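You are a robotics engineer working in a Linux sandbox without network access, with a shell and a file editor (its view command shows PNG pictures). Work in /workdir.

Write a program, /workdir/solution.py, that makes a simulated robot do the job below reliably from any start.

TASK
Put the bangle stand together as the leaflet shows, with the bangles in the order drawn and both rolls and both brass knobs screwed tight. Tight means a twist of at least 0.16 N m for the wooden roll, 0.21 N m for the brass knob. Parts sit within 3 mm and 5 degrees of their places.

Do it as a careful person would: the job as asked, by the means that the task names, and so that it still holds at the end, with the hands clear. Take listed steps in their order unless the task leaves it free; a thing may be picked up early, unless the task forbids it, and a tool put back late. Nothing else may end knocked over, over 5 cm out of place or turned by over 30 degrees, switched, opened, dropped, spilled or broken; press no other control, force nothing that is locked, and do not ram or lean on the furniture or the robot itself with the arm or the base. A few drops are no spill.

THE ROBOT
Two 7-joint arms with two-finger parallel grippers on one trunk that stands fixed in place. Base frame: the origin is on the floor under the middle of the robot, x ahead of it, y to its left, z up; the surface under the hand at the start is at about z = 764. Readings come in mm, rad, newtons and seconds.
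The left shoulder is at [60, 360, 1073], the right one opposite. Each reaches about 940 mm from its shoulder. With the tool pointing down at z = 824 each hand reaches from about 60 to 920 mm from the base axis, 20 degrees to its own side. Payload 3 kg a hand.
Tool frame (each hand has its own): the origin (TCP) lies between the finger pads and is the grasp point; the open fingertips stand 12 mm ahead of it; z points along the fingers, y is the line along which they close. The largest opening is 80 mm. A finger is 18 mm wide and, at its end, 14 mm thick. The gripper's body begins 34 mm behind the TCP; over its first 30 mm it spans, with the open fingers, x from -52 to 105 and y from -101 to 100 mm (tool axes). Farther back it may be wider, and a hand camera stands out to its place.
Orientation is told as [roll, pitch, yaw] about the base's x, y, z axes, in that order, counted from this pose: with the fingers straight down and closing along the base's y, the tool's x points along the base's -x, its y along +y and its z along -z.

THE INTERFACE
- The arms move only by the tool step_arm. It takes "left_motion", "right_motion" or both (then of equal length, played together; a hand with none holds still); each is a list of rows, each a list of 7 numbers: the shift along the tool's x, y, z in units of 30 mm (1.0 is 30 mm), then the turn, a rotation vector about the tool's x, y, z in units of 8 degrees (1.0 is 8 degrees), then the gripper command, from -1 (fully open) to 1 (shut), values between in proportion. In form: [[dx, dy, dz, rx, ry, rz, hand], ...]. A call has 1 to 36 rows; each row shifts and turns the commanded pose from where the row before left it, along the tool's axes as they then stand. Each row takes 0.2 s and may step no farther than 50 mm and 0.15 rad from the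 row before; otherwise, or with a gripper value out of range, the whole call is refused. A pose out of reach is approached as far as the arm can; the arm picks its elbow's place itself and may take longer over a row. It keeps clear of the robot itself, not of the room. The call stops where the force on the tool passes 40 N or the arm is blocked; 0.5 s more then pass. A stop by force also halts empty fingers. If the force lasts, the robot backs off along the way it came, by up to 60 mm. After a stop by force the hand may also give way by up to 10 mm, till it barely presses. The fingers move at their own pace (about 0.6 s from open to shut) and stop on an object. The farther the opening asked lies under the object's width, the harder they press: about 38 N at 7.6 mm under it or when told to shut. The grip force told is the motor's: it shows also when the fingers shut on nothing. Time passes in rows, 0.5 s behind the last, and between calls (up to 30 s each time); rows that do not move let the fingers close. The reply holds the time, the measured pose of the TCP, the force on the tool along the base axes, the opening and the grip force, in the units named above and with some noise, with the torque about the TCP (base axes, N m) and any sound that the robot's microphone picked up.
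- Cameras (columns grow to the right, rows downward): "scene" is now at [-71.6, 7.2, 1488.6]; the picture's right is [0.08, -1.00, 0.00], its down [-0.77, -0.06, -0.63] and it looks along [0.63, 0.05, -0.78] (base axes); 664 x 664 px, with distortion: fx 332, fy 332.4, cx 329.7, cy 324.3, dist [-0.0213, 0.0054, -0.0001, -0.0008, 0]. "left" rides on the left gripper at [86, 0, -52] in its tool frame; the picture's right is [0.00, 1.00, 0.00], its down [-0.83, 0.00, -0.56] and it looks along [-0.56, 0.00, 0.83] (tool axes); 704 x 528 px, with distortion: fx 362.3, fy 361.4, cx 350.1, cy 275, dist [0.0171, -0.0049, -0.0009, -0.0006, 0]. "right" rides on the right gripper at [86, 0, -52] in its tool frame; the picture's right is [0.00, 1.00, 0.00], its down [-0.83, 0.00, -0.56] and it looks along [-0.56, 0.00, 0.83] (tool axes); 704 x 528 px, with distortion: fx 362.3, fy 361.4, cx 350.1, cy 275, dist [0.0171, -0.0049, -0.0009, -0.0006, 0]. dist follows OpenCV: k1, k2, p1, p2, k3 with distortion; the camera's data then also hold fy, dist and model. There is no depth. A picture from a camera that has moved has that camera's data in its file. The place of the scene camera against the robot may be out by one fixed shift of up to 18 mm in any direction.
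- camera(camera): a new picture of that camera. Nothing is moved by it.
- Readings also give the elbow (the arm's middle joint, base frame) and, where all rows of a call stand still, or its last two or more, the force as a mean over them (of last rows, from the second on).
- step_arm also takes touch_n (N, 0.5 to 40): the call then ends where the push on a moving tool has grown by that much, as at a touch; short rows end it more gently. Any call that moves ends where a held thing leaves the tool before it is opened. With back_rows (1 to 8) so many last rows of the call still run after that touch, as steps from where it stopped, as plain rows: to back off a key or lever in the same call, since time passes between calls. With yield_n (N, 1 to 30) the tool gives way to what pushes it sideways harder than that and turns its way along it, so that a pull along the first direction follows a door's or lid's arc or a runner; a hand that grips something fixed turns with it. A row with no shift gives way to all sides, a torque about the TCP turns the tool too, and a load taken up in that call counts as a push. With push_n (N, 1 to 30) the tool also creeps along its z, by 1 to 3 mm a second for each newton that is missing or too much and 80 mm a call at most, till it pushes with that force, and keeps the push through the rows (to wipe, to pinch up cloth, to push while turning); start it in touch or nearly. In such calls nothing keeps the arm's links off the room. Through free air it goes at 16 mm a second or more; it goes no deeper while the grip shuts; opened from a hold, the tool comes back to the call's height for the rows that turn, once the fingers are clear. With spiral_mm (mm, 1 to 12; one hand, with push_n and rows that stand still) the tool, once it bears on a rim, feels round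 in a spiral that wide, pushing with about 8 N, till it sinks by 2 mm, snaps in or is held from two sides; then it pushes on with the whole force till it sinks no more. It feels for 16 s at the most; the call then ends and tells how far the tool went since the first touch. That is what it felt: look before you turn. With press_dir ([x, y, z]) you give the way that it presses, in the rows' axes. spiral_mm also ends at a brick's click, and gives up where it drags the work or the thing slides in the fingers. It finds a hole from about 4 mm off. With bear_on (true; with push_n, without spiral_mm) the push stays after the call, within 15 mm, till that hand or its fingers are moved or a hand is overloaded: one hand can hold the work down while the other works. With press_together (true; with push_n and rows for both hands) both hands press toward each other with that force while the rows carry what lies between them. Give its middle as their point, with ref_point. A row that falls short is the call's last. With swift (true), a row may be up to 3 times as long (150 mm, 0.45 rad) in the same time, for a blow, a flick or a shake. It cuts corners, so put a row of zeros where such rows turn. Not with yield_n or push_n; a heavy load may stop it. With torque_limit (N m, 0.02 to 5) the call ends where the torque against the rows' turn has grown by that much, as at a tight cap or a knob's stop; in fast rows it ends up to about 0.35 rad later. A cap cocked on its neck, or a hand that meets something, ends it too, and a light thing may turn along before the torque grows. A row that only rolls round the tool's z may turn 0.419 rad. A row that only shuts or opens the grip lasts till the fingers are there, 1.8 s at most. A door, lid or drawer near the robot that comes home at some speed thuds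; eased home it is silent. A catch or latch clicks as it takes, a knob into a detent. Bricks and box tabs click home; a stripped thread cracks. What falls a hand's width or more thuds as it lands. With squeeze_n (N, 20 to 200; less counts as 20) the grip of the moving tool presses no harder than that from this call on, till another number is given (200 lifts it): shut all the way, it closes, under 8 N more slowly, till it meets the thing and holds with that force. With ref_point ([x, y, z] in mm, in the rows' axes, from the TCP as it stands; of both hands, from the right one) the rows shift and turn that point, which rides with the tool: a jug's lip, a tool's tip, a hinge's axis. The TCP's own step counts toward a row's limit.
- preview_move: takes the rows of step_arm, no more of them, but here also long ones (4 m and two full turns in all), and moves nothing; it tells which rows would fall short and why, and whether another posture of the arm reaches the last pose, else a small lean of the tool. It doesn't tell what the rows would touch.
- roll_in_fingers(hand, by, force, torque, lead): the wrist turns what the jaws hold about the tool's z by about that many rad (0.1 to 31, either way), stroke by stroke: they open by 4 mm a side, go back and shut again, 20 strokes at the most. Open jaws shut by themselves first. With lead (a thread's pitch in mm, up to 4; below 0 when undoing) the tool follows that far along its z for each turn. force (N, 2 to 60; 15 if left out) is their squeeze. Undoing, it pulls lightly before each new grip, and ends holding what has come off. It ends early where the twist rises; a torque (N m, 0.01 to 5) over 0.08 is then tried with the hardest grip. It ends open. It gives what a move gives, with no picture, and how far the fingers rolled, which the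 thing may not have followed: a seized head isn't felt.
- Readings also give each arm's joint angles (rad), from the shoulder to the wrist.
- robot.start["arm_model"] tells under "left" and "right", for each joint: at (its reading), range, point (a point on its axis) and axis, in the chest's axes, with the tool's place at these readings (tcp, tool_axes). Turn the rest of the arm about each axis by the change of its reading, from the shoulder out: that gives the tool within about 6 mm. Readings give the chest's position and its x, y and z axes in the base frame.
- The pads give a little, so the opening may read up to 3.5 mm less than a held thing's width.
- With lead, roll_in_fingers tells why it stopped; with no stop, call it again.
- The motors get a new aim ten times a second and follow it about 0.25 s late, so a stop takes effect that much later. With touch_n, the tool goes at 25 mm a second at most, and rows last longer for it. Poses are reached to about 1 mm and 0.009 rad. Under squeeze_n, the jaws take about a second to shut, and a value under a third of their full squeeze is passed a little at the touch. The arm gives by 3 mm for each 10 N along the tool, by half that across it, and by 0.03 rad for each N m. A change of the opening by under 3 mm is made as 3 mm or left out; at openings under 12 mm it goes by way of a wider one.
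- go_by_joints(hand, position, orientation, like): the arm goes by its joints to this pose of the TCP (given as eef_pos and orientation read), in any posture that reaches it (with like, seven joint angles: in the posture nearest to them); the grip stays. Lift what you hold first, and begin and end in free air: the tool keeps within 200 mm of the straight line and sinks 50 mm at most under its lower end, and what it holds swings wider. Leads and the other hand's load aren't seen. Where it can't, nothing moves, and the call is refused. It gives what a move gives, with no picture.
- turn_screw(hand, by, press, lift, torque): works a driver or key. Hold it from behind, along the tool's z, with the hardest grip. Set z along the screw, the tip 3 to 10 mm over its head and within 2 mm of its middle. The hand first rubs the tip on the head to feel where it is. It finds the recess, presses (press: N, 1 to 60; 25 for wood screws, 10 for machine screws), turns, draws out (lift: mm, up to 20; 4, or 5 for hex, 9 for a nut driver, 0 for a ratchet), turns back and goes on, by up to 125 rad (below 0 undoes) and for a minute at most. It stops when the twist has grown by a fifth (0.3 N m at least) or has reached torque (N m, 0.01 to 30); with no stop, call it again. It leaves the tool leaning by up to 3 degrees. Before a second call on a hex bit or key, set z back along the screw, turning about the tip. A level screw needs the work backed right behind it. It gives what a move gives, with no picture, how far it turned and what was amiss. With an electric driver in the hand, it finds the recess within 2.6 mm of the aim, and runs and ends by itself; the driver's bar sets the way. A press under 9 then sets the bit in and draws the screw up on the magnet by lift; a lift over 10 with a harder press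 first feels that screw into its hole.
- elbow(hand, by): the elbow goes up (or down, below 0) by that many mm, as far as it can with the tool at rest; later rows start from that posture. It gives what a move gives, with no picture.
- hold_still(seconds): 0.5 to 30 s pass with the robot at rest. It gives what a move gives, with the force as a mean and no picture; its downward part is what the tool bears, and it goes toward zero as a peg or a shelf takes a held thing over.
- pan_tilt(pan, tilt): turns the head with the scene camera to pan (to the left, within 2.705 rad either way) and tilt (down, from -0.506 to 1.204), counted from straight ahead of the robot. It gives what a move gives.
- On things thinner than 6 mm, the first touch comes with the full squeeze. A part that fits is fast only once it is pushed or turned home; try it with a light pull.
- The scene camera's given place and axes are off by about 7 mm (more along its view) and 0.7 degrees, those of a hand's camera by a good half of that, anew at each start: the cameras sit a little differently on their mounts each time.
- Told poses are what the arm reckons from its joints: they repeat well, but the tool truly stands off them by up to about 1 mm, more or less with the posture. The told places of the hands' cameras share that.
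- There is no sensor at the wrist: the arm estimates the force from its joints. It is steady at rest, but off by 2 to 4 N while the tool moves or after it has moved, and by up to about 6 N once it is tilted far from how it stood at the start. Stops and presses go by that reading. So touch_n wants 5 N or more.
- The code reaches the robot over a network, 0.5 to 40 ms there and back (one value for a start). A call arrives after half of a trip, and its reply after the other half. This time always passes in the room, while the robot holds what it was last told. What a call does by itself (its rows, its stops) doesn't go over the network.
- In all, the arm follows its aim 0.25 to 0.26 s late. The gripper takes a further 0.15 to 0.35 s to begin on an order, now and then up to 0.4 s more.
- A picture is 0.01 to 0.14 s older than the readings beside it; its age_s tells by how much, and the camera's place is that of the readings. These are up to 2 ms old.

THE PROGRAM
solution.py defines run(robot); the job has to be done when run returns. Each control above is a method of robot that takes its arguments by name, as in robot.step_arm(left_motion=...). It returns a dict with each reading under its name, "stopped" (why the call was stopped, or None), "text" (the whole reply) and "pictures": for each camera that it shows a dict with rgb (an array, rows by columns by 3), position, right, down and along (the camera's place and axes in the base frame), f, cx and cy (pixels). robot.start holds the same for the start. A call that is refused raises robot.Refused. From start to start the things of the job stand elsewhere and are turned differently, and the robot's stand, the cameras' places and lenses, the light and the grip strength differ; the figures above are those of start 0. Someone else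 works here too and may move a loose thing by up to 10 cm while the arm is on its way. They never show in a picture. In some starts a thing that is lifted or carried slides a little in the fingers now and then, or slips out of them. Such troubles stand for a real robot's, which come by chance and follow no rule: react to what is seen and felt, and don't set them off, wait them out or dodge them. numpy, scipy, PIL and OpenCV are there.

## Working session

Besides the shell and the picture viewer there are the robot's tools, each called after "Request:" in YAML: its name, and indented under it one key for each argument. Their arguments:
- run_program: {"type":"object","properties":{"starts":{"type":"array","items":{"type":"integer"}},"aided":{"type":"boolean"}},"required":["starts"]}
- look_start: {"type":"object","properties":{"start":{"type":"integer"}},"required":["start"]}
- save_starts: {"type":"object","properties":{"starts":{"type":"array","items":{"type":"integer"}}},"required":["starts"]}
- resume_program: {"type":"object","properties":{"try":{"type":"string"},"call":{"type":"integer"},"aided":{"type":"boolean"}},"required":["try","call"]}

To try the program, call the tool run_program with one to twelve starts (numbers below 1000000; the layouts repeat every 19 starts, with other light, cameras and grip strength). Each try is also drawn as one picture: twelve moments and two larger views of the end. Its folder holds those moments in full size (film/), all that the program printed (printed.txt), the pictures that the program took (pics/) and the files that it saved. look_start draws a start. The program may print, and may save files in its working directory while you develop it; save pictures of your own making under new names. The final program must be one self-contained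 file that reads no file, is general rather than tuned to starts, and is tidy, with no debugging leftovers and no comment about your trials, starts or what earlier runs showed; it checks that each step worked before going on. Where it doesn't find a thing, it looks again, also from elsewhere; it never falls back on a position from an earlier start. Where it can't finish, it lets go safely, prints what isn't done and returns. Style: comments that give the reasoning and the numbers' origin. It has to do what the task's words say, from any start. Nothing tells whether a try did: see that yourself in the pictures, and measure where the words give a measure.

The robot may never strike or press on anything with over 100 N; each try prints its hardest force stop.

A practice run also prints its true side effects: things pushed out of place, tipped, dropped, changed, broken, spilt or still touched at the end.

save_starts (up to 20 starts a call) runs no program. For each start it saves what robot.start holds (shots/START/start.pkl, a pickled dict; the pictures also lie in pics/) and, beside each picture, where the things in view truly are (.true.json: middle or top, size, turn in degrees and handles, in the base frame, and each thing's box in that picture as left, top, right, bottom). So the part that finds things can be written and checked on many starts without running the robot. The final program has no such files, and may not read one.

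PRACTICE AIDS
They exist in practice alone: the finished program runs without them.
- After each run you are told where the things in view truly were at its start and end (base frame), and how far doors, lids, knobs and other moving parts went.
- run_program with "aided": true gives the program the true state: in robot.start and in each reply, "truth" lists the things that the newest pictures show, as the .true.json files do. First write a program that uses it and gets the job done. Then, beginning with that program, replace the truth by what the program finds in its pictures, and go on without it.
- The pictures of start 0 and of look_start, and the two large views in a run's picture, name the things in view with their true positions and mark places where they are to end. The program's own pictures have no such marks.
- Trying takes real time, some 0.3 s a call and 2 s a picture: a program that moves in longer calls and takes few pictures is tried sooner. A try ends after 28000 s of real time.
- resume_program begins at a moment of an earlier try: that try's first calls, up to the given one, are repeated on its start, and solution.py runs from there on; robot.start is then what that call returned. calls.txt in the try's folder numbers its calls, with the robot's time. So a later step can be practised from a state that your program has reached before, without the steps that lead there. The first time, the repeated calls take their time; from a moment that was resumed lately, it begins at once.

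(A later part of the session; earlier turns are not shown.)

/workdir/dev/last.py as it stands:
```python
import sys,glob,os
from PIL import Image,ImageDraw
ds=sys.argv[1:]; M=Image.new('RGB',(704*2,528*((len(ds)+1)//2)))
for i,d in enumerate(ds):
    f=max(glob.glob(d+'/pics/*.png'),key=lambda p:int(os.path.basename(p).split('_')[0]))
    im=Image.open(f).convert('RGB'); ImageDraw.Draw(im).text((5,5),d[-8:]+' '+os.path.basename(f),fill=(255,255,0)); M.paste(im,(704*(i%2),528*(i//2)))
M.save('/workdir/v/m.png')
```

View /workdir/v/m.png

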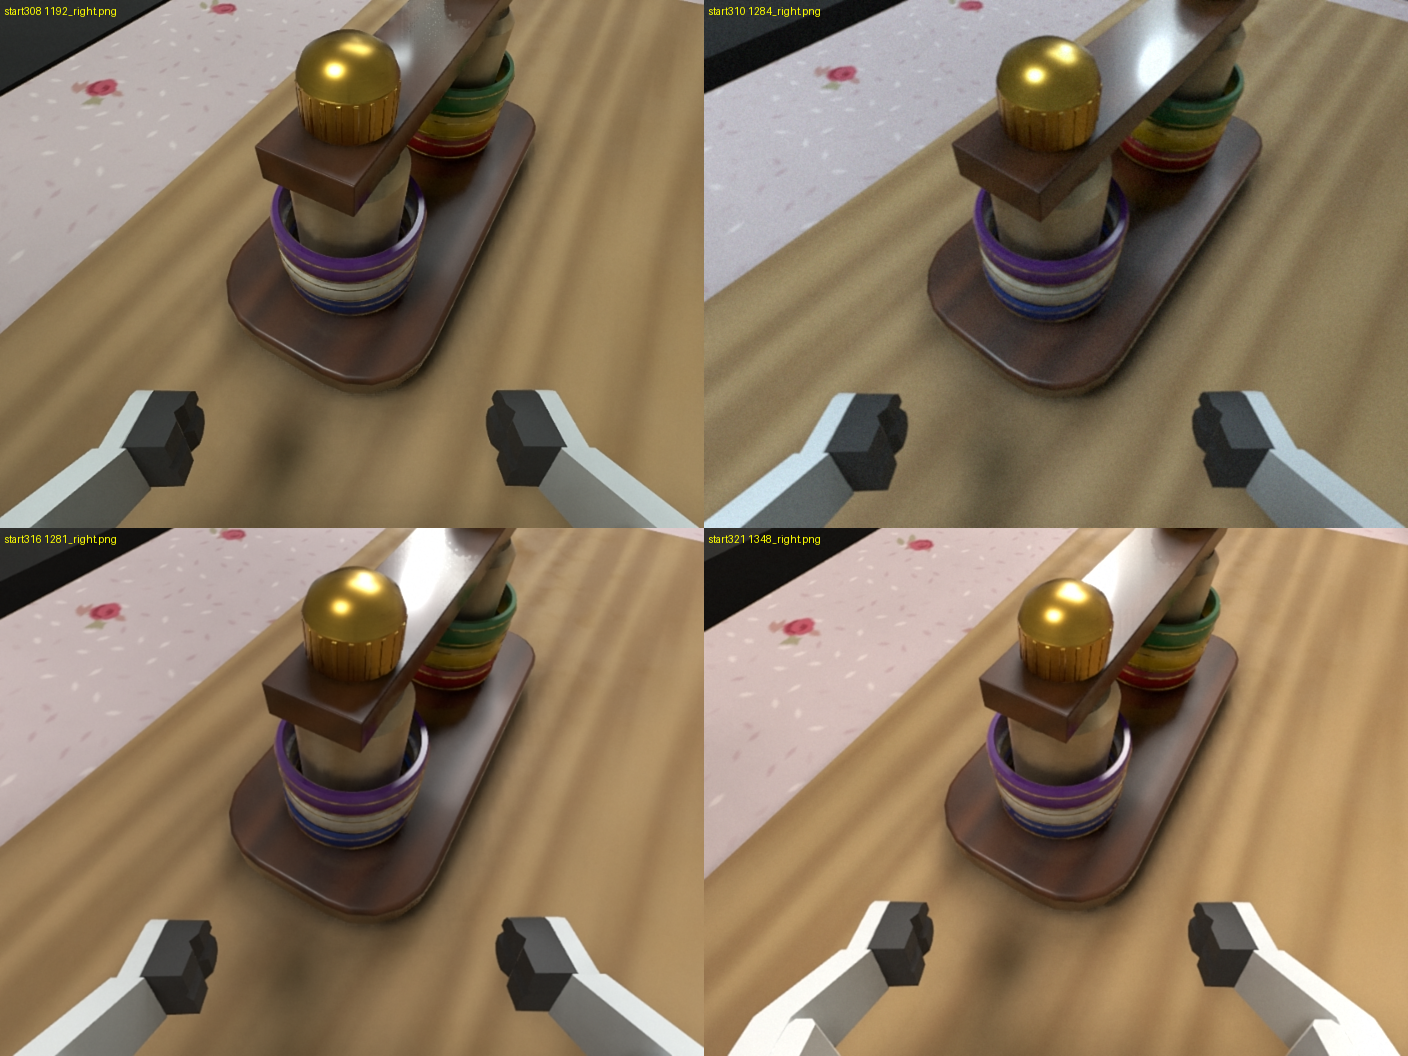

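Request:
run_program:
  starts: [305,306,309,311,318,319,322]

```text
start 305: the program ran to its end; ended at 1487 s after 1160 calls; force stops 0; side effects: none; picture: runs/038_start305/film.png
truly, at the start (base frame, mm): bangle stand base middle [545.0, 20.0, 789.0], turned -90.0 degrees; top bar middle [679.0, -1.0, 779.0], turned 47.0 degrees; red bangle middle [560.0, -160.0, 780.0], turned -90.0 degrees; yellow bangle middle [470.0, 295.0, 780.0], turned -90.0 degrees; green bangle middle [516.0, -301.0, 780.0], turned 142.0 degrees; blue bangle middle [560.0, 200.0, 780.0], turned -90.0 degrees; white bangle middle [430.0, -197.0, 780.0], turned 76.0 degrees; purple bangle middle [565.0, 295.0, 780.0], turned -90.0 degrees; wooden roll middle [672.0, 156.0, 794.0], turned -130.0 degrees; wooden roll middle [721.0, -176.0, 794.0], turned -62.0 degrees; brass knob middle [655.0, 270.0, 783.0], turned -90.0 degrees; brass knob middle [655.0, -230.0, 783.0], turned -90.0 degrees; bangle stand kit board middle [580.0, 20.0, 768.0], turned -90.0 degrees; rubber mallet middle [660.0, -450.0, 793.0], turned 6.0 degrees
truly, at the end (base frame, mm): bangle stand base middle [545.0, 24.0, 789.0], turned -87.0 degrees; top bar middle [545.0, 24.0, 865.0], turned 92.0 degrees; red bangle middle [543.0, 81.0, 800.0], turned -134.0 degrees; yellow bangle middle [543.0, 81.0, 814.0], turned -162.0 degrees; green bangle middle [542.0, 80.0, 828.0], turned 163.0 degrees; blue bangle middle [547.0, -34.0, 800.0], turned -125.0 degrees; white bangle middle [547.0, -34.0, 814.0], turned 163.0 degrees; purple bangle middle [548.0, -34.0, 828.0], turned -167.0 degrees; wooden roll middle [543.0, 81.0, 838.0], turned -129.0 degrees; wooden roll middle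 [548.0, -34.0, 838.0], turned 61.0 degrees; brass knob middle [543.0, 81.0, 882.0], turned 47.0 degrees; brass knob middle [548.0, -34.0, 882.0], turned 113.0 degrees; yellow t-shirt middle [377.0, -627.0, 775.0], its own corners (two of the hem, then the upper outer ends) [[486.0, -600.0, 777.0], [485.0, -675.0, 772.0], [406.0, -694.0, 773.0], [406.0, -564.0, 775.0]], the middle of its top edge [488.0, -623.0, 773.0], 29% lying open; right tool box catch middle [638.0, -627.0, 896.0], turned to 0.0 degrees (shut 0.0, open 100.0)
truly, parts that move: right tool box catch turns from 0 (shut) to 100 (open) degrees: 0 at the start, 0 to 0 on the way, 0 at the end
The left roll took twists of 0.23 0.48 N m.
The right roll took twists of 0.27 0.42 N m.
The left knob took twists of 0.09 0.45 0.16 0.44 N m.
The right knob took twists of 0.39 0.2 0.4 N m.

start 306: the program ran to its end; ended at 1389 s after 1074 calls; force stops 0; side effects: none; picture: runs/038_start306/film.png
truly, at the start (base frame, mm): bangle stand base middle [595.0, -30.0, 789.0], turned -90.0 degrees; top bar middle [719.0, -66.0, 779.0], turned -105.0 degrees; red bangle middle [610.0, -210.0, 780.0], turned -90.0 degrees; yellow bangle middle [520.0, 245.0, 780.0], turned -90.0 degrees; green bangle middle [469.0, -352.0, 780.0], turned 70.0 degrees; blue bangle middle [610.0, 150.0, 780.0], turned -90.0 degrees; white bangle middle [445.0, -175.0, 777.0], turned -88.0 degrees; purple bangle middle [615.0, 245.0, 780.0], turned -90.0 degrees; wooden roll middle [772.0, 74.0, 794.0], turned 157.0 degrees; wooden roll middle [765.0, -249.0, 794.0], turned 133.0 degrees; brass knob middle [705.0, 220.0, 783.0], turned -90.0 degrees; brass knob middle [705.0, -280.0, 783.0],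 turned -90.0 degrees; bangle stand kit board middle [630.0, -30.0, 768.0], turned -90.0 degrees; bangle stand leaflet middle [943.0, 92.0, 897.0], turned -86.0 degrees
truly, at the end (base frame, mm): bangle stand base middle [601.0, -24.0, 789.0], turned -93.0 degrees; top bar middle [601.0, -23.0, 865.0], turned -92.0 degrees; red bangle middle [604.0, 35.0, 800.0], turned -138.0 degrees; yellow bangle middle [604.0, 35.0, 814.0], turned -168.0 degrees; green bangle middle [604.0, 33.0, 828.0], turned 72.0 degrees; blue bangle middle [598.0, -82.0, 800.0], turned -132.0 degrees; white bangle middle [598.0, -81.0, 814.0], turned 14.0 degrees; purple bangle middle [598.0, -81.0, 828.0], turned -177.0 degrees; wooden roll middle [603.0, 34.0, 838.0], turned -133.0 degrees; wooden roll middle [598.0, -81.0, 838.0], turned 169.0 degrees; brass knob middle [603.0, 34.0, 882.0], turned -44.0 degrees; brass knob middle [598.0, -81.0, 882.0], turned 95.0 degrees; yellow t-shirt middle [426.0, -678.0, 775.0], its own corners (two of the hem, then the upper outer ends) [[536.0, -650.0, 777.0], [535.0, -725.0, 772.0], [456.0, -744.0, 773.0], [455.0, -614.0, 775.0]], the middle of its top edge [538.0, -673.0, 773.0], 29% lying open; right tool box catch middle [688.0, -677.0, 896.0], turned to 0.0 degrees (shut 0.0, open 100.0)
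truly, parts that move: right tool box catch turns from 0 (shut) to 100 (open) degrees: 0 at the start, 0 to 0 on the way, 0 at the end
The left roll took twists of 0.38 0.42 N m.
The right roll took twists of 0.27 0.33 N m.
Trying again, as the white bangle slipped out of the fingers.
The left knob took twists of 0.3 0.36 N m.
The right knob took twists of 0.44 0.36 N m.

start 309: the program ran to its end; ended at 1459 s after 1117 calls; force stops 0; side effects: none; picture: runs/038_start309/film.png
truly, at the start (base frame, mm): bangle stand base middle [645.0, 20.0, 789.0], turned -90.0 degrees; top bar middle [783.0, 12.0, 779.0], turned -90.0 degrees; red bangle middle [660.0, -160.0, 780.0], turned -90.0 degrees; yellow bangle middle [570.0, 295.0, 780.0], turned -90.0 degrees; green bangle middle [460.0, -208.0, 771.0], turned -6.0 degrees; blue bangle middle [660.0, 200.0, 780.0], turned -90.0 degrees; white bangle middle [586.0, -280.0, 780.0], turned 133.0 degrees; purple bangle middle [665.0, 295.0, 780.0], turned -90.0 degrees; wooden roll middle [820.0, 157.0, 794.0], turned -30.0 degrees; wooden roll middle [921.0, -120.0, 785.0], turned -131.0 degrees; brass knob middle [755.0, 270.0, 783.0], turned -90.0 degrees; brass knob middle [755.0, -230.0, 783.0], turned -90.0 degrees; bangle stand kit board middle [680.0, 20.0, 768.0], turned -90.0 degrees
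truly, at the end (base frame, mm): bangle stand base middle [650.0, 12.0, 789.0], turned -93.0 degrees; top bar middle [650.0, 13.0, 865.0], turned -94.0 degrees; red bangle middle [652.0, 70.0, 800.0], turned -127.0 degrees; yellow bangle middle [652.0, 70.0, 814.0], turned -164.0 degrees; green bangle middle [653.0, 70.0, 828.0], turned 32.0 degrees; blue bangle middle [647.0, -45.0, 800.0], turned -129.0 degrees; white bangle middle [647.0, -45.0, 814.0], turned -151.0 degrees; purple bangle middle [647.0, -46.0, 828.0], turned 171.0 degrees; wooden roll middle [653.0, 70.0, 838.0], turned -138.0 degrees; wooden roll middle [647.0, -46.0, 838.0], turned 31.0 degrees; brass knob middle [653.0, 70.0, 882.0], turned -42.0 degrees; brass knob middle [647.0, -46.0, 882.0], turned 106.0 degrees; yellow t-shirt middle [477.0, -627.0, 775.0], its own corners (two of the hem, then the upper outer ends) [[586.0, -600.0, 777.0], [585.0, -675.0, 772.0], [506.0, -694.0, 773.0], [506.0, -564.0, 775.0]], the middle of its top edge [588.0, -623.0, 773.0], 29% lying open
truly, parts that move: right tool box catch turns from 0 (shut) to 100 (open) degrees: 0 at the start, 0 to 0 on the way, 0 at the end
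The left roll took twists of 0.26 0.3 N m.
The right roll took twists of 0.3 0.27 N m.
Trying again, as the bar slipped out of the fingers.
The left knob took twists of 0.34 0.24 0.3 N m.
The right knob took twists of 0.27 0.32 N m.

start 311: the program ran to its end; ended at 1668 s after 1227 calls; force stops 0; side effects: none; picture: runs/038_start311/film.png
truly, at the start (base frame, mm): bangle stand base middle [594.0, -72.0, 789.0], turned -89.0 degrees; top bar middle [738.0, -104.0, 779.0], turned 49.0 degrees; red bangle middle [613.0, -252.0, 780.0], turned -89.0 degrees; yellow bangle middle [512.0, 201.0, 780.0], turned -89.0 degrees; green bangle middle [530.0, -379.0, 780.0], turned -168.0 degrees; blue bangle middle [605.0, 108.0, 780.0], turned -89.0 degrees; white bangle middle [484.0, -250.0, 780.0], turned -103.0 degrees; purple bangle middle [607.0, 203.0, 780.0], turned -89.0 degrees; wooden roll middle [709.0, 49.0, 794.0], turned -141.0 degrees; wooden roll middle [769.0, -259.0, 794.0], turned -13.0 degrees; brass knob middle [698.0, 180.0, 783.0], turned -89.0 degrees; brass knob middle [709.0, -320.0, 783.0], turned -89.0 degrees; bangle stand kit board middle [629.0, -72.0, 768.0], turned -89.0 degrees
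truly, at the end (base frame, mm): bangle stand base middle [597.0, -69.0, 789.0], turned -89.0 degrees; top bar middle [596.0, -68.0, 865.0], turned 91.0 degrees; red bangle middle [595.0, -13.0, 800.0], turned -48.0 degrees; yellow bangle middle [596.0, -12.0, 814.0], turned -157.0 degrees; green bangle middle [596.0, -12.0, 828.0], turned -70.0 degrees; blue bangle middle [597.0, -127.0, 800.0], turned -69.0 degrees; white bangle middle [597.0, -127.0, 814.0], turned -27.0 degrees; purple bangle middle [597.0, -128.0, 828.0], turned -166.0 degrees; wooden roll middle [596.0, -11.0, 838.0], turned -61.0 degrees; wooden roll middle [598.0, -127.0, 838.0], turned -29.0 degrees; brass knob middle [596.0, -11.0, 882.0], turned -35.0 degrees; brass knob middle [598.0, -127.0, 882.0], turned 102.0 degrees; yellow t-shirt middle [427.0, -727.0, 775.0], its own corners (two of the hem, then the upper outer ends) [[536.0, -700.0, 777.0], [535.0, -775.0, 772.0], [456.0, -794.0, 773.0], [456.0, -664.0, 775.0]], the middle of its top edge [538.0, -723.0, 773.0], 29% lying open
truly, parts that move: right tool box catch turns from 0 (shut) to 100 (open) degrees: 0 at the start, 0 to 0 on the way, 0 at the end
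Trying again, as the roll slipped out of the fingers.
Trying again, as the left arm was stopped on its way (stopped in row 1 (left hand): the held thing left the tool; the commanded pose is now the measured one).
The left roll took twists of 0.26 0.44 N m.
Trying again, as the roll slipped out of the fingers.
The right roll took twists of 0.42 0.43 N m.
The left knob took twists of 0.26 0.43 N m.
The right knob took twists of 0.38 0.25 0.27 N m.

start 318: the program ran to its end; ended at 1254 s after 987 calls; force stops 0; side effects: none; picture: runs/038_start318/film.png
truly, at the start (base frame, mm): bangle stand base middle [595.0, 20.0, 789.0], turned -90.0 degrees; top bar middle [766.0, 194.0, 779.0], turned 86.0 degrees; red bangle middle [610.0, -160.0, 780.0], turned -90.0 degrees; yellow bangle middle [520.0, 295.0, 780.0], turned -90.0 degrees; green bangle middle [550.0, -289.0, 780.0], turned 10.0 degrees; blue bangle middle [610.0, 200.0, 780.0], turned -90.0 degrees; white bangle middle [434.0, -201.0, 776.0], turned 29.0 degrees; purple bangle middle [615.0, 295.0, 780.0], turned -90.0 degrees; wooden roll middle [723.0, 11.0, 794.0], turned 167.0 degrees; wooden roll middle [779.0, -103.0, 794.0], turned -61.0 degrees; brass knob middle [705.0, 270.0, 783.0], turned -90.0 degrees; brass knob middle [705.0, -230.0, 783.0], turned -90.0 degrees; rubber mallet middle [710.0, -450.0, 793.0], turned 6.0 degrees; bangle stand kit board middle [630.0, 20.0, 768.0], turned -90.0 degrees; tape measure middle [970.0, -175.0, 797.0], turned -60.0 degrees; right tool box catch middle [688.0, -627.0, 896.0], turned to 0.0 degrees (shut 0.0, open 100.0)
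truly, at the end (base frame, mm): bangle stand base middle [596.0, 23.0, 789.0], turned -89.0 degrees; top bar middle [596.0, 21.0, 865.0], turned 91.0 degrees; red bangle middle [596.0, 81.0, 800.0], turned -142.0 degrees; yellow bangle middle [596.0, 81.0, 814.0], turned -69.0 degrees; green bangle middle [596.0, 81.0, 828.0], turned 108.0 degrees; blue bangle middle [597.0, -36.0, 800.0], turned -125.0 degrees; white bangle middle [597.0, -35.0, 814.0], turned 129.0 degrees; purple bangle middle [597.0, -36.0, 828.0], turned -169.0 degrees; wooden roll middle [595.0, 81.0, 838.0], turned 26.0 degrees; wooden roll middle [597.0, -35.0, 838.0], turned -105.0 degrees; brass knob middle [595.0, 81.0, 882.0], turned 57.0 degrees; brass knob middle [597.0, -35.0, 882.0], turned 105.0 degrees; yellow t-shirt middle [426.0, -628.0, 775.0], its own corners (two of the hem, then the upper outer ends) [[536.0, -600.0, 777.0], [535.0, -675.0, 772.0], [456.0, -694.0, 773.0], [456.0, -564.0, 775.0]], the middle of its top edge [538.0, -623.0, 773.0], 29% lying open; right tool box catch middle [688.0, -627.0, 896.0], turned to 0.0 degrees (shut 0.0, open 100.0)
truly, parts that move: right tool box catch turns from 0 (shut) to 100 (open) degrees: 0 at the start, 0 to 0 on the way, 0 at the end
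The left roll took twists of 0.3 0.28 N m.
The right roll took twists of 0.32 0.43 N m.
The left knob took twists of 0.36 0.42 N m.
The right knob took twists of 0.42 0.27 N m.

start 319: the program ran to its end; ended at 1428 s after 1104 calls; force stops 0; side effects: none; picture: runs/038_start319/film.png
truly, at the start (base frame, mm): bangle stand base middle [545.0, -30.0, 789.0], turned -90.0 degrees; top bar middle [714.0, -76.0, 779.0], turned 92.0 degrees; red bangle middle [560.0, -210.0, 780.0], turned -90.0 degrees; yellow bangle middle [470.0, 245.0, 780.0], turned -90.0 degrees; green bangle middle [425.0, -195.0, 780.0], turned -111.0 degrees; blue bangle middle [560.0, 150.0, 780.0], turned -90.0 degrees; white bangle middle [329.0, -191.0, 771.0], turned 102.0 degrees; purple bangle middle [565.0, 245.0, 780.0], turned -90.0 degrees; wooden roll middle [637.0, 99.0, 794.0], turned 2.0 degrees; wooden roll middle [852.0, -216.0, 785.0], turned -172.0 degrees; brass knob middle [655.0, 220.0, 783.0], turned -90.0 degrees; brass knob middle [655.0, -280.0, 783.0], turned -90.0 degrees; bangle stand kit board middle [580.0, -30.0, 768.0], turned -90.0 degrees; bangle stand leaflet middle [891.0, 57.0, 897.0], turned -94.0 degrees
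truly, at the end (base frame, mm): bangle stand base middle [548.0, -37.0, 789.0], turned -89.0 degrees; top bar middle [548.0, -38.0, 865.0], turned 91.0 degrees; red bangle middle [547.0, 21.0, 800.0], turned -122.0 degrees; yellow bangle middle [547.0, 21.0, 814.0], turned -81.0 degrees; green bangle middle [547.0, 20.0, 828.0], turned -101.0 degrees; blue bangle middle [549.0, -95.0, 800.0], turned -176.0 degrees; white bangle middle [549.0, -95.0, 814.0], turned 62.0 degrees; purple bangle middle [549.0, -95.0, 828.0], turned 174.0 degrees; wooden roll middle [547.0, 21.0, 838.0], turned 46.0 degrees; wooden roll middle [549.0, -95.0, 838.0], turned -144.0 degrees; brass knob middle [547.0, 21.0, 882.0], turned -47.0 degrees; brass knob middle [549.0, -95.0, 882.0], turned 106.0 degrees; yellow t-shirt middle [376.0, -678.0, 775.0], its own corners (two of the hem, then the upper outer ends) [[486.0, -650.0, 777.0], [485.0, -725.0, 772.0], [406.0, -744.0, 773.0], [405.0, -614.0, 775.0]], the middle of its top edge [488.0, -673.0, 773.0], 29% lying open; right tool box catch middle [638.0, -677.0, 896.0], turned to 0.0 degrees (shut 0.0, open 100.0)
truly, parts that move: right tool box catch turns from 0 (shut) to 100 (open) degrees: 0 at the start, 0 to 0 on the way, 0 at the end
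The left roll took twists of 0.34 0.37 N m.
The right roll took twists of 0.31 0.4 N m.
Trying again, as the fingers did not get the blue bangle.
The left knob took twists of 0.35 0.31 N m.
The right knob took twists of 0.32 0.33 N m.

start 322: the program ran to its end; ended at 1540 s after 1194 calls; force stops 0; side effects: none; picture: runs/038_start322/film.png
truly, at the start (base frame, mm): bangle stand base middle [545.0, 20.0, 789.0], turned -90.0 degrees; top bar middle [696.0, -12.0, 779.0], turned 60.0 degrees; red bangle middle [560.0, -160.0, 780.0], turned -90.0 degrees; yellow bangle middle [470.0, 295.0, 780.0], turned -90.0 degrees; green bangle middle [500.0, -295.0, 780.0], turned 144.0 degrees; blue bangle middle [560.0, 200.0, 780.0], turned -90.0 degrees; white bangle middle [404.0, -294.0, 779.0], turned -24.0 degrees; purple bangle middle [565.0, 295.0, 780.0], turned -90.0 degrees; wooden roll middle [655.0, 185.0, 817.0], turned -90.0 degrees; wooden roll middle [718.0, -194.0, 794.0], turned -46.0 degrees; brass knob middle [655.0, 270.0, 783.0], turned -90.0 degrees; brass knob middle [655.0, -230.0, 783.0], turned -90.0 degrees; bangle stand leaflet middle [897.0, 130.0, 897.0], turned -84.0 degrees; bangle stand kit board middle [580.0, 20.0, 768.0], turned -90.0 degrees; right tool box catch middle [638.0, -627.0, 896.0], turned to 0.0 degrees (shut 0.0, open 100.0); rubber mallet middle [660.0, -450.0, 793.0], turned 6.0 degrees
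truly, at the end (base frame, mm): bangle stand base middle [543.0, 24.0, 789.0], turned -88.0 degrees; top bar middle [543.0, 24.0, 865.0], turned 92.0 degrees; red bangle middle [542.0, 81.0, 800.0], turned -134.0 degrees; yellow bangle middle [542.0, 81.0, 814.0], turned -163.0 degrees; green bangle middle [541.0, 82.0, 828.0], turned -123.0 degrees; blue bangle middle [545.0, -34.0, 800.0], turned -104.0 degrees; white bangle middle [545.0, -34.0, 814.0], turned 82.0 degrees; purple bangle middle [545.0, -34.0, 828.0], turned 154.0 degrees; wooden roll middle [541.0, 82.0, 838.0], turned -38.0 degrees; wooden roll middle [545.0, -34.0, 838.0], turned 120.0 degrees; brass knob middle [541.0, 82.0, 882.0], turned 49.0 degrees; brass knob middle [545.0, -34.0, 882.0], turned 112.0 degrees; yellow t-shirt middle [376.0, -628.0, 775.0], its own corners (two of the hem, then the upper outer ends) [[486.0, -600.0, 777.0], [485.0, -675.0, 772.0], [406.0, -694.0, 773.0], [406.0, -564.0, 775.0]], the middle of its top edge [488.0, -623.0, 773.0], 29% lying open; right tool box catch middle [638.0, -627.0, 896.0], turned to 0.0 degrees (shut 0.0, open 100.0)
truly, parts that move: right tool box catch turns from 0 (shut) to 100 (open) degrees: 0 at the start, 0 to 0 on the way, 0 at the end
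The left roll took twists of 0.32 0.4 N m.
The right roll took twists of 0.28 0.33 N m.
Trying again, as the purple bangle slipped out of the fingers.
Trying again, as the fingers did not get the purple bangle.
The left knob took twists of 0.46 0.38 N m.
The right knob took twists of 0.28 0.06 0.25 0.41 N m.
```

```bash
cd /workdir; md5sum solution.py runs/03[2678]_*/solution.py | awk '{print $1}' | sort | uniq -c
python3 dev/last.py runs/038_*; python3 -c "
from PIL import Image
im=Image.open('v/m.png'); im.resize((im.width*2//3,im.height*2//3)).save('v/m.png')"
echo '--- events in the 19 tries'; grep -H "Trying\|Not done\|Letting" runs/03[2678]_*/printed.txt | cut -c1-150
echo '--- file checks'; grep -nE "^(import|from) " solution.py; grep -nE "open\(|pickle|truth|imread|imwrite|np\.load|np\.save|TODO|debug|sleep" solution.py; grep -n "print(" solution.py; awk 'length>120' solution.py | wc -l; sed -n 1,30p solution.py
```

```text
     20 d80e83024357f79dc3e1594c8b382e73
--- events in the 19 tries
runs/032_start304/printed.txt:Trying again, as the fingers did not get the knob.
runs/032_start312/printed.txt:Trying again, as the fingers did not get the purple bangle.
runs/036_start307/printed.txt:Trying again, as the roll slipped out of the fingers.
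runs/036_start307/printed.txt:Trying again, as the roll slipped out of the fingers.
runs/036_start307/printed.txt:Trying again, as the left arm was stopped on its way (stopped in row 1 (left hand): the held thing left the tool; the co
runs/036_start307/printed.txt:Trying again, as the white bangle slipped out of the fingers.
runs/036_start307/printed.txt:Trying again, as the green bangle slipped out of the fingers.
runs/036_start307/printed.txt:Trying again, as the knob slipped out of the fingers.
runs/036_start315/printed.txt:Trying again, as the bar slipped out of the fingers.
runs/036_start315/printed.txt:Trying again, as the knob slipped out of the fingers.
runs/036_start320/printed.txt:Trying again, as the fingers did not get the yellow bangle.
runs/038_start306/printed.txt:Trying again, as the white bangle slipped out of the fingers.
runs/038_start309/printed.txt:Trying again, as the bar slipped out of the fingers.
runs/038_start311/printed.txt:Trying again, as the roll slipped out of the fingers.
runs/038_start311/printed.txt:Trying again, as the left arm was stopped on its way (stopped in row 1 (left hand): the held thing left the tool; the co
runs/038_start311/printed.txt:Trying again, as the roll slipped out of the fingers.
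runs/038_start319/printed.txt:Trying again, as the fingers did not get the blue bangle.
runs/038_start322/printed.txt:Trying again, as the purple bangle slipped out of the fingers.
runs/038_start322/printed.txt:Trying again, as the fingers did not get the purple bangle.
--- file checks
10:import collections
11:import functools
12:import heapq
13:import itertools
15:import cv2
16:import numpy as np
17:from scipy.ndimage import maximum_filter
18:from scipy.spatial import ConvexHull, cKDTree
19:from scipy.spatial.transform import Rotation
1737:                print(f'The {step.where} {part.name} took twists of', *np.round(twists, 2), 'N m.')
1869:            print(f'Letting go where the hand is, as {trouble}.')
1878:                print(f'The {arm.name} hand is not at rest, as {trouble}.')
1892:                print(f'Trying again, as {trouble}.')
1896:            print('Not done:', ', '.join(f'{step.where} {step.name}' for step in steps))
0
"""Puts the bangle stand together as the leaflet shows: rolls, bangles, top bar, knobs.

The hands' cameras survey the table, and the parts' shapes are fitted to the edges in the pictures.
Each part is fetched (if need be, set upright or handed over by way of a free spot), lined up with
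its stud, put on and checked; rolls and knobs are screwed until they take the twist asked for.
When a step goes wrong, the hands are emptied and the table is surveyed anew.

Lengths are in mm, angles in rad unless a name says degrees. A pose is a 4 x 4 matrix.
"""
import collections
import functools
import heapq
import itertools

import cv2
import numpy as np
from scipy.ndimage import maximum_filter
from scipy.spatial import ConvexHull, cKDTree
from scipy.spatial.transform import Rotation

X, Y, Z = np.eye(3)
DEG = np.pi / 180


# ---------------------------------------------------------------- geometry

def pose(position=(0, 0, 0), turn=(0, 0, 0)):
    """The pose with this position and this rotation (a matrix or a rotation vector)."""
    result = np.eye(4)
    turn = np.asarray(turn, float)
```

View /workdir/v/m.png

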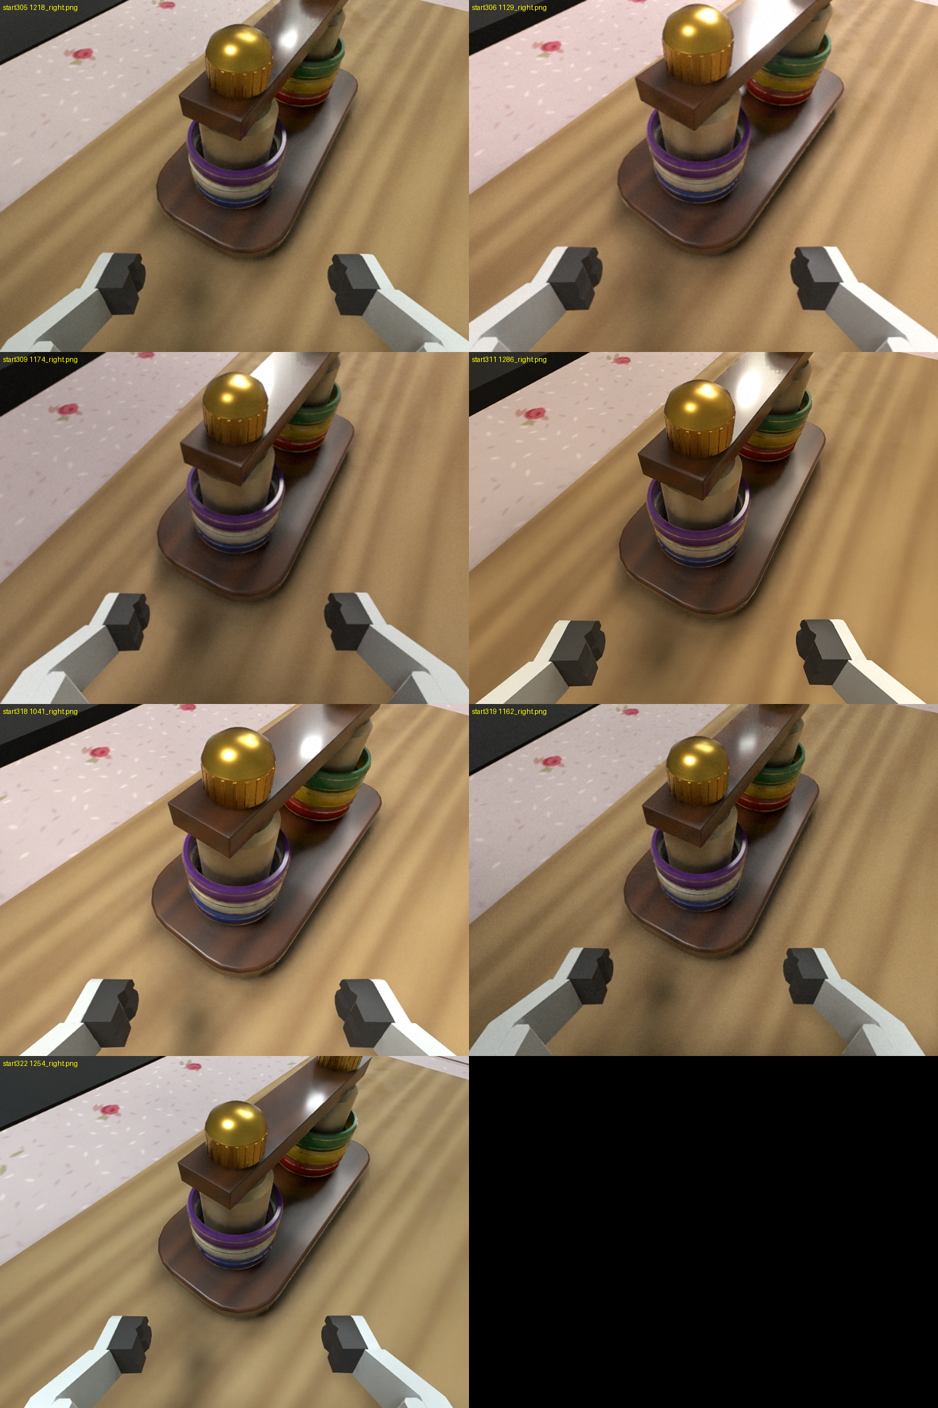

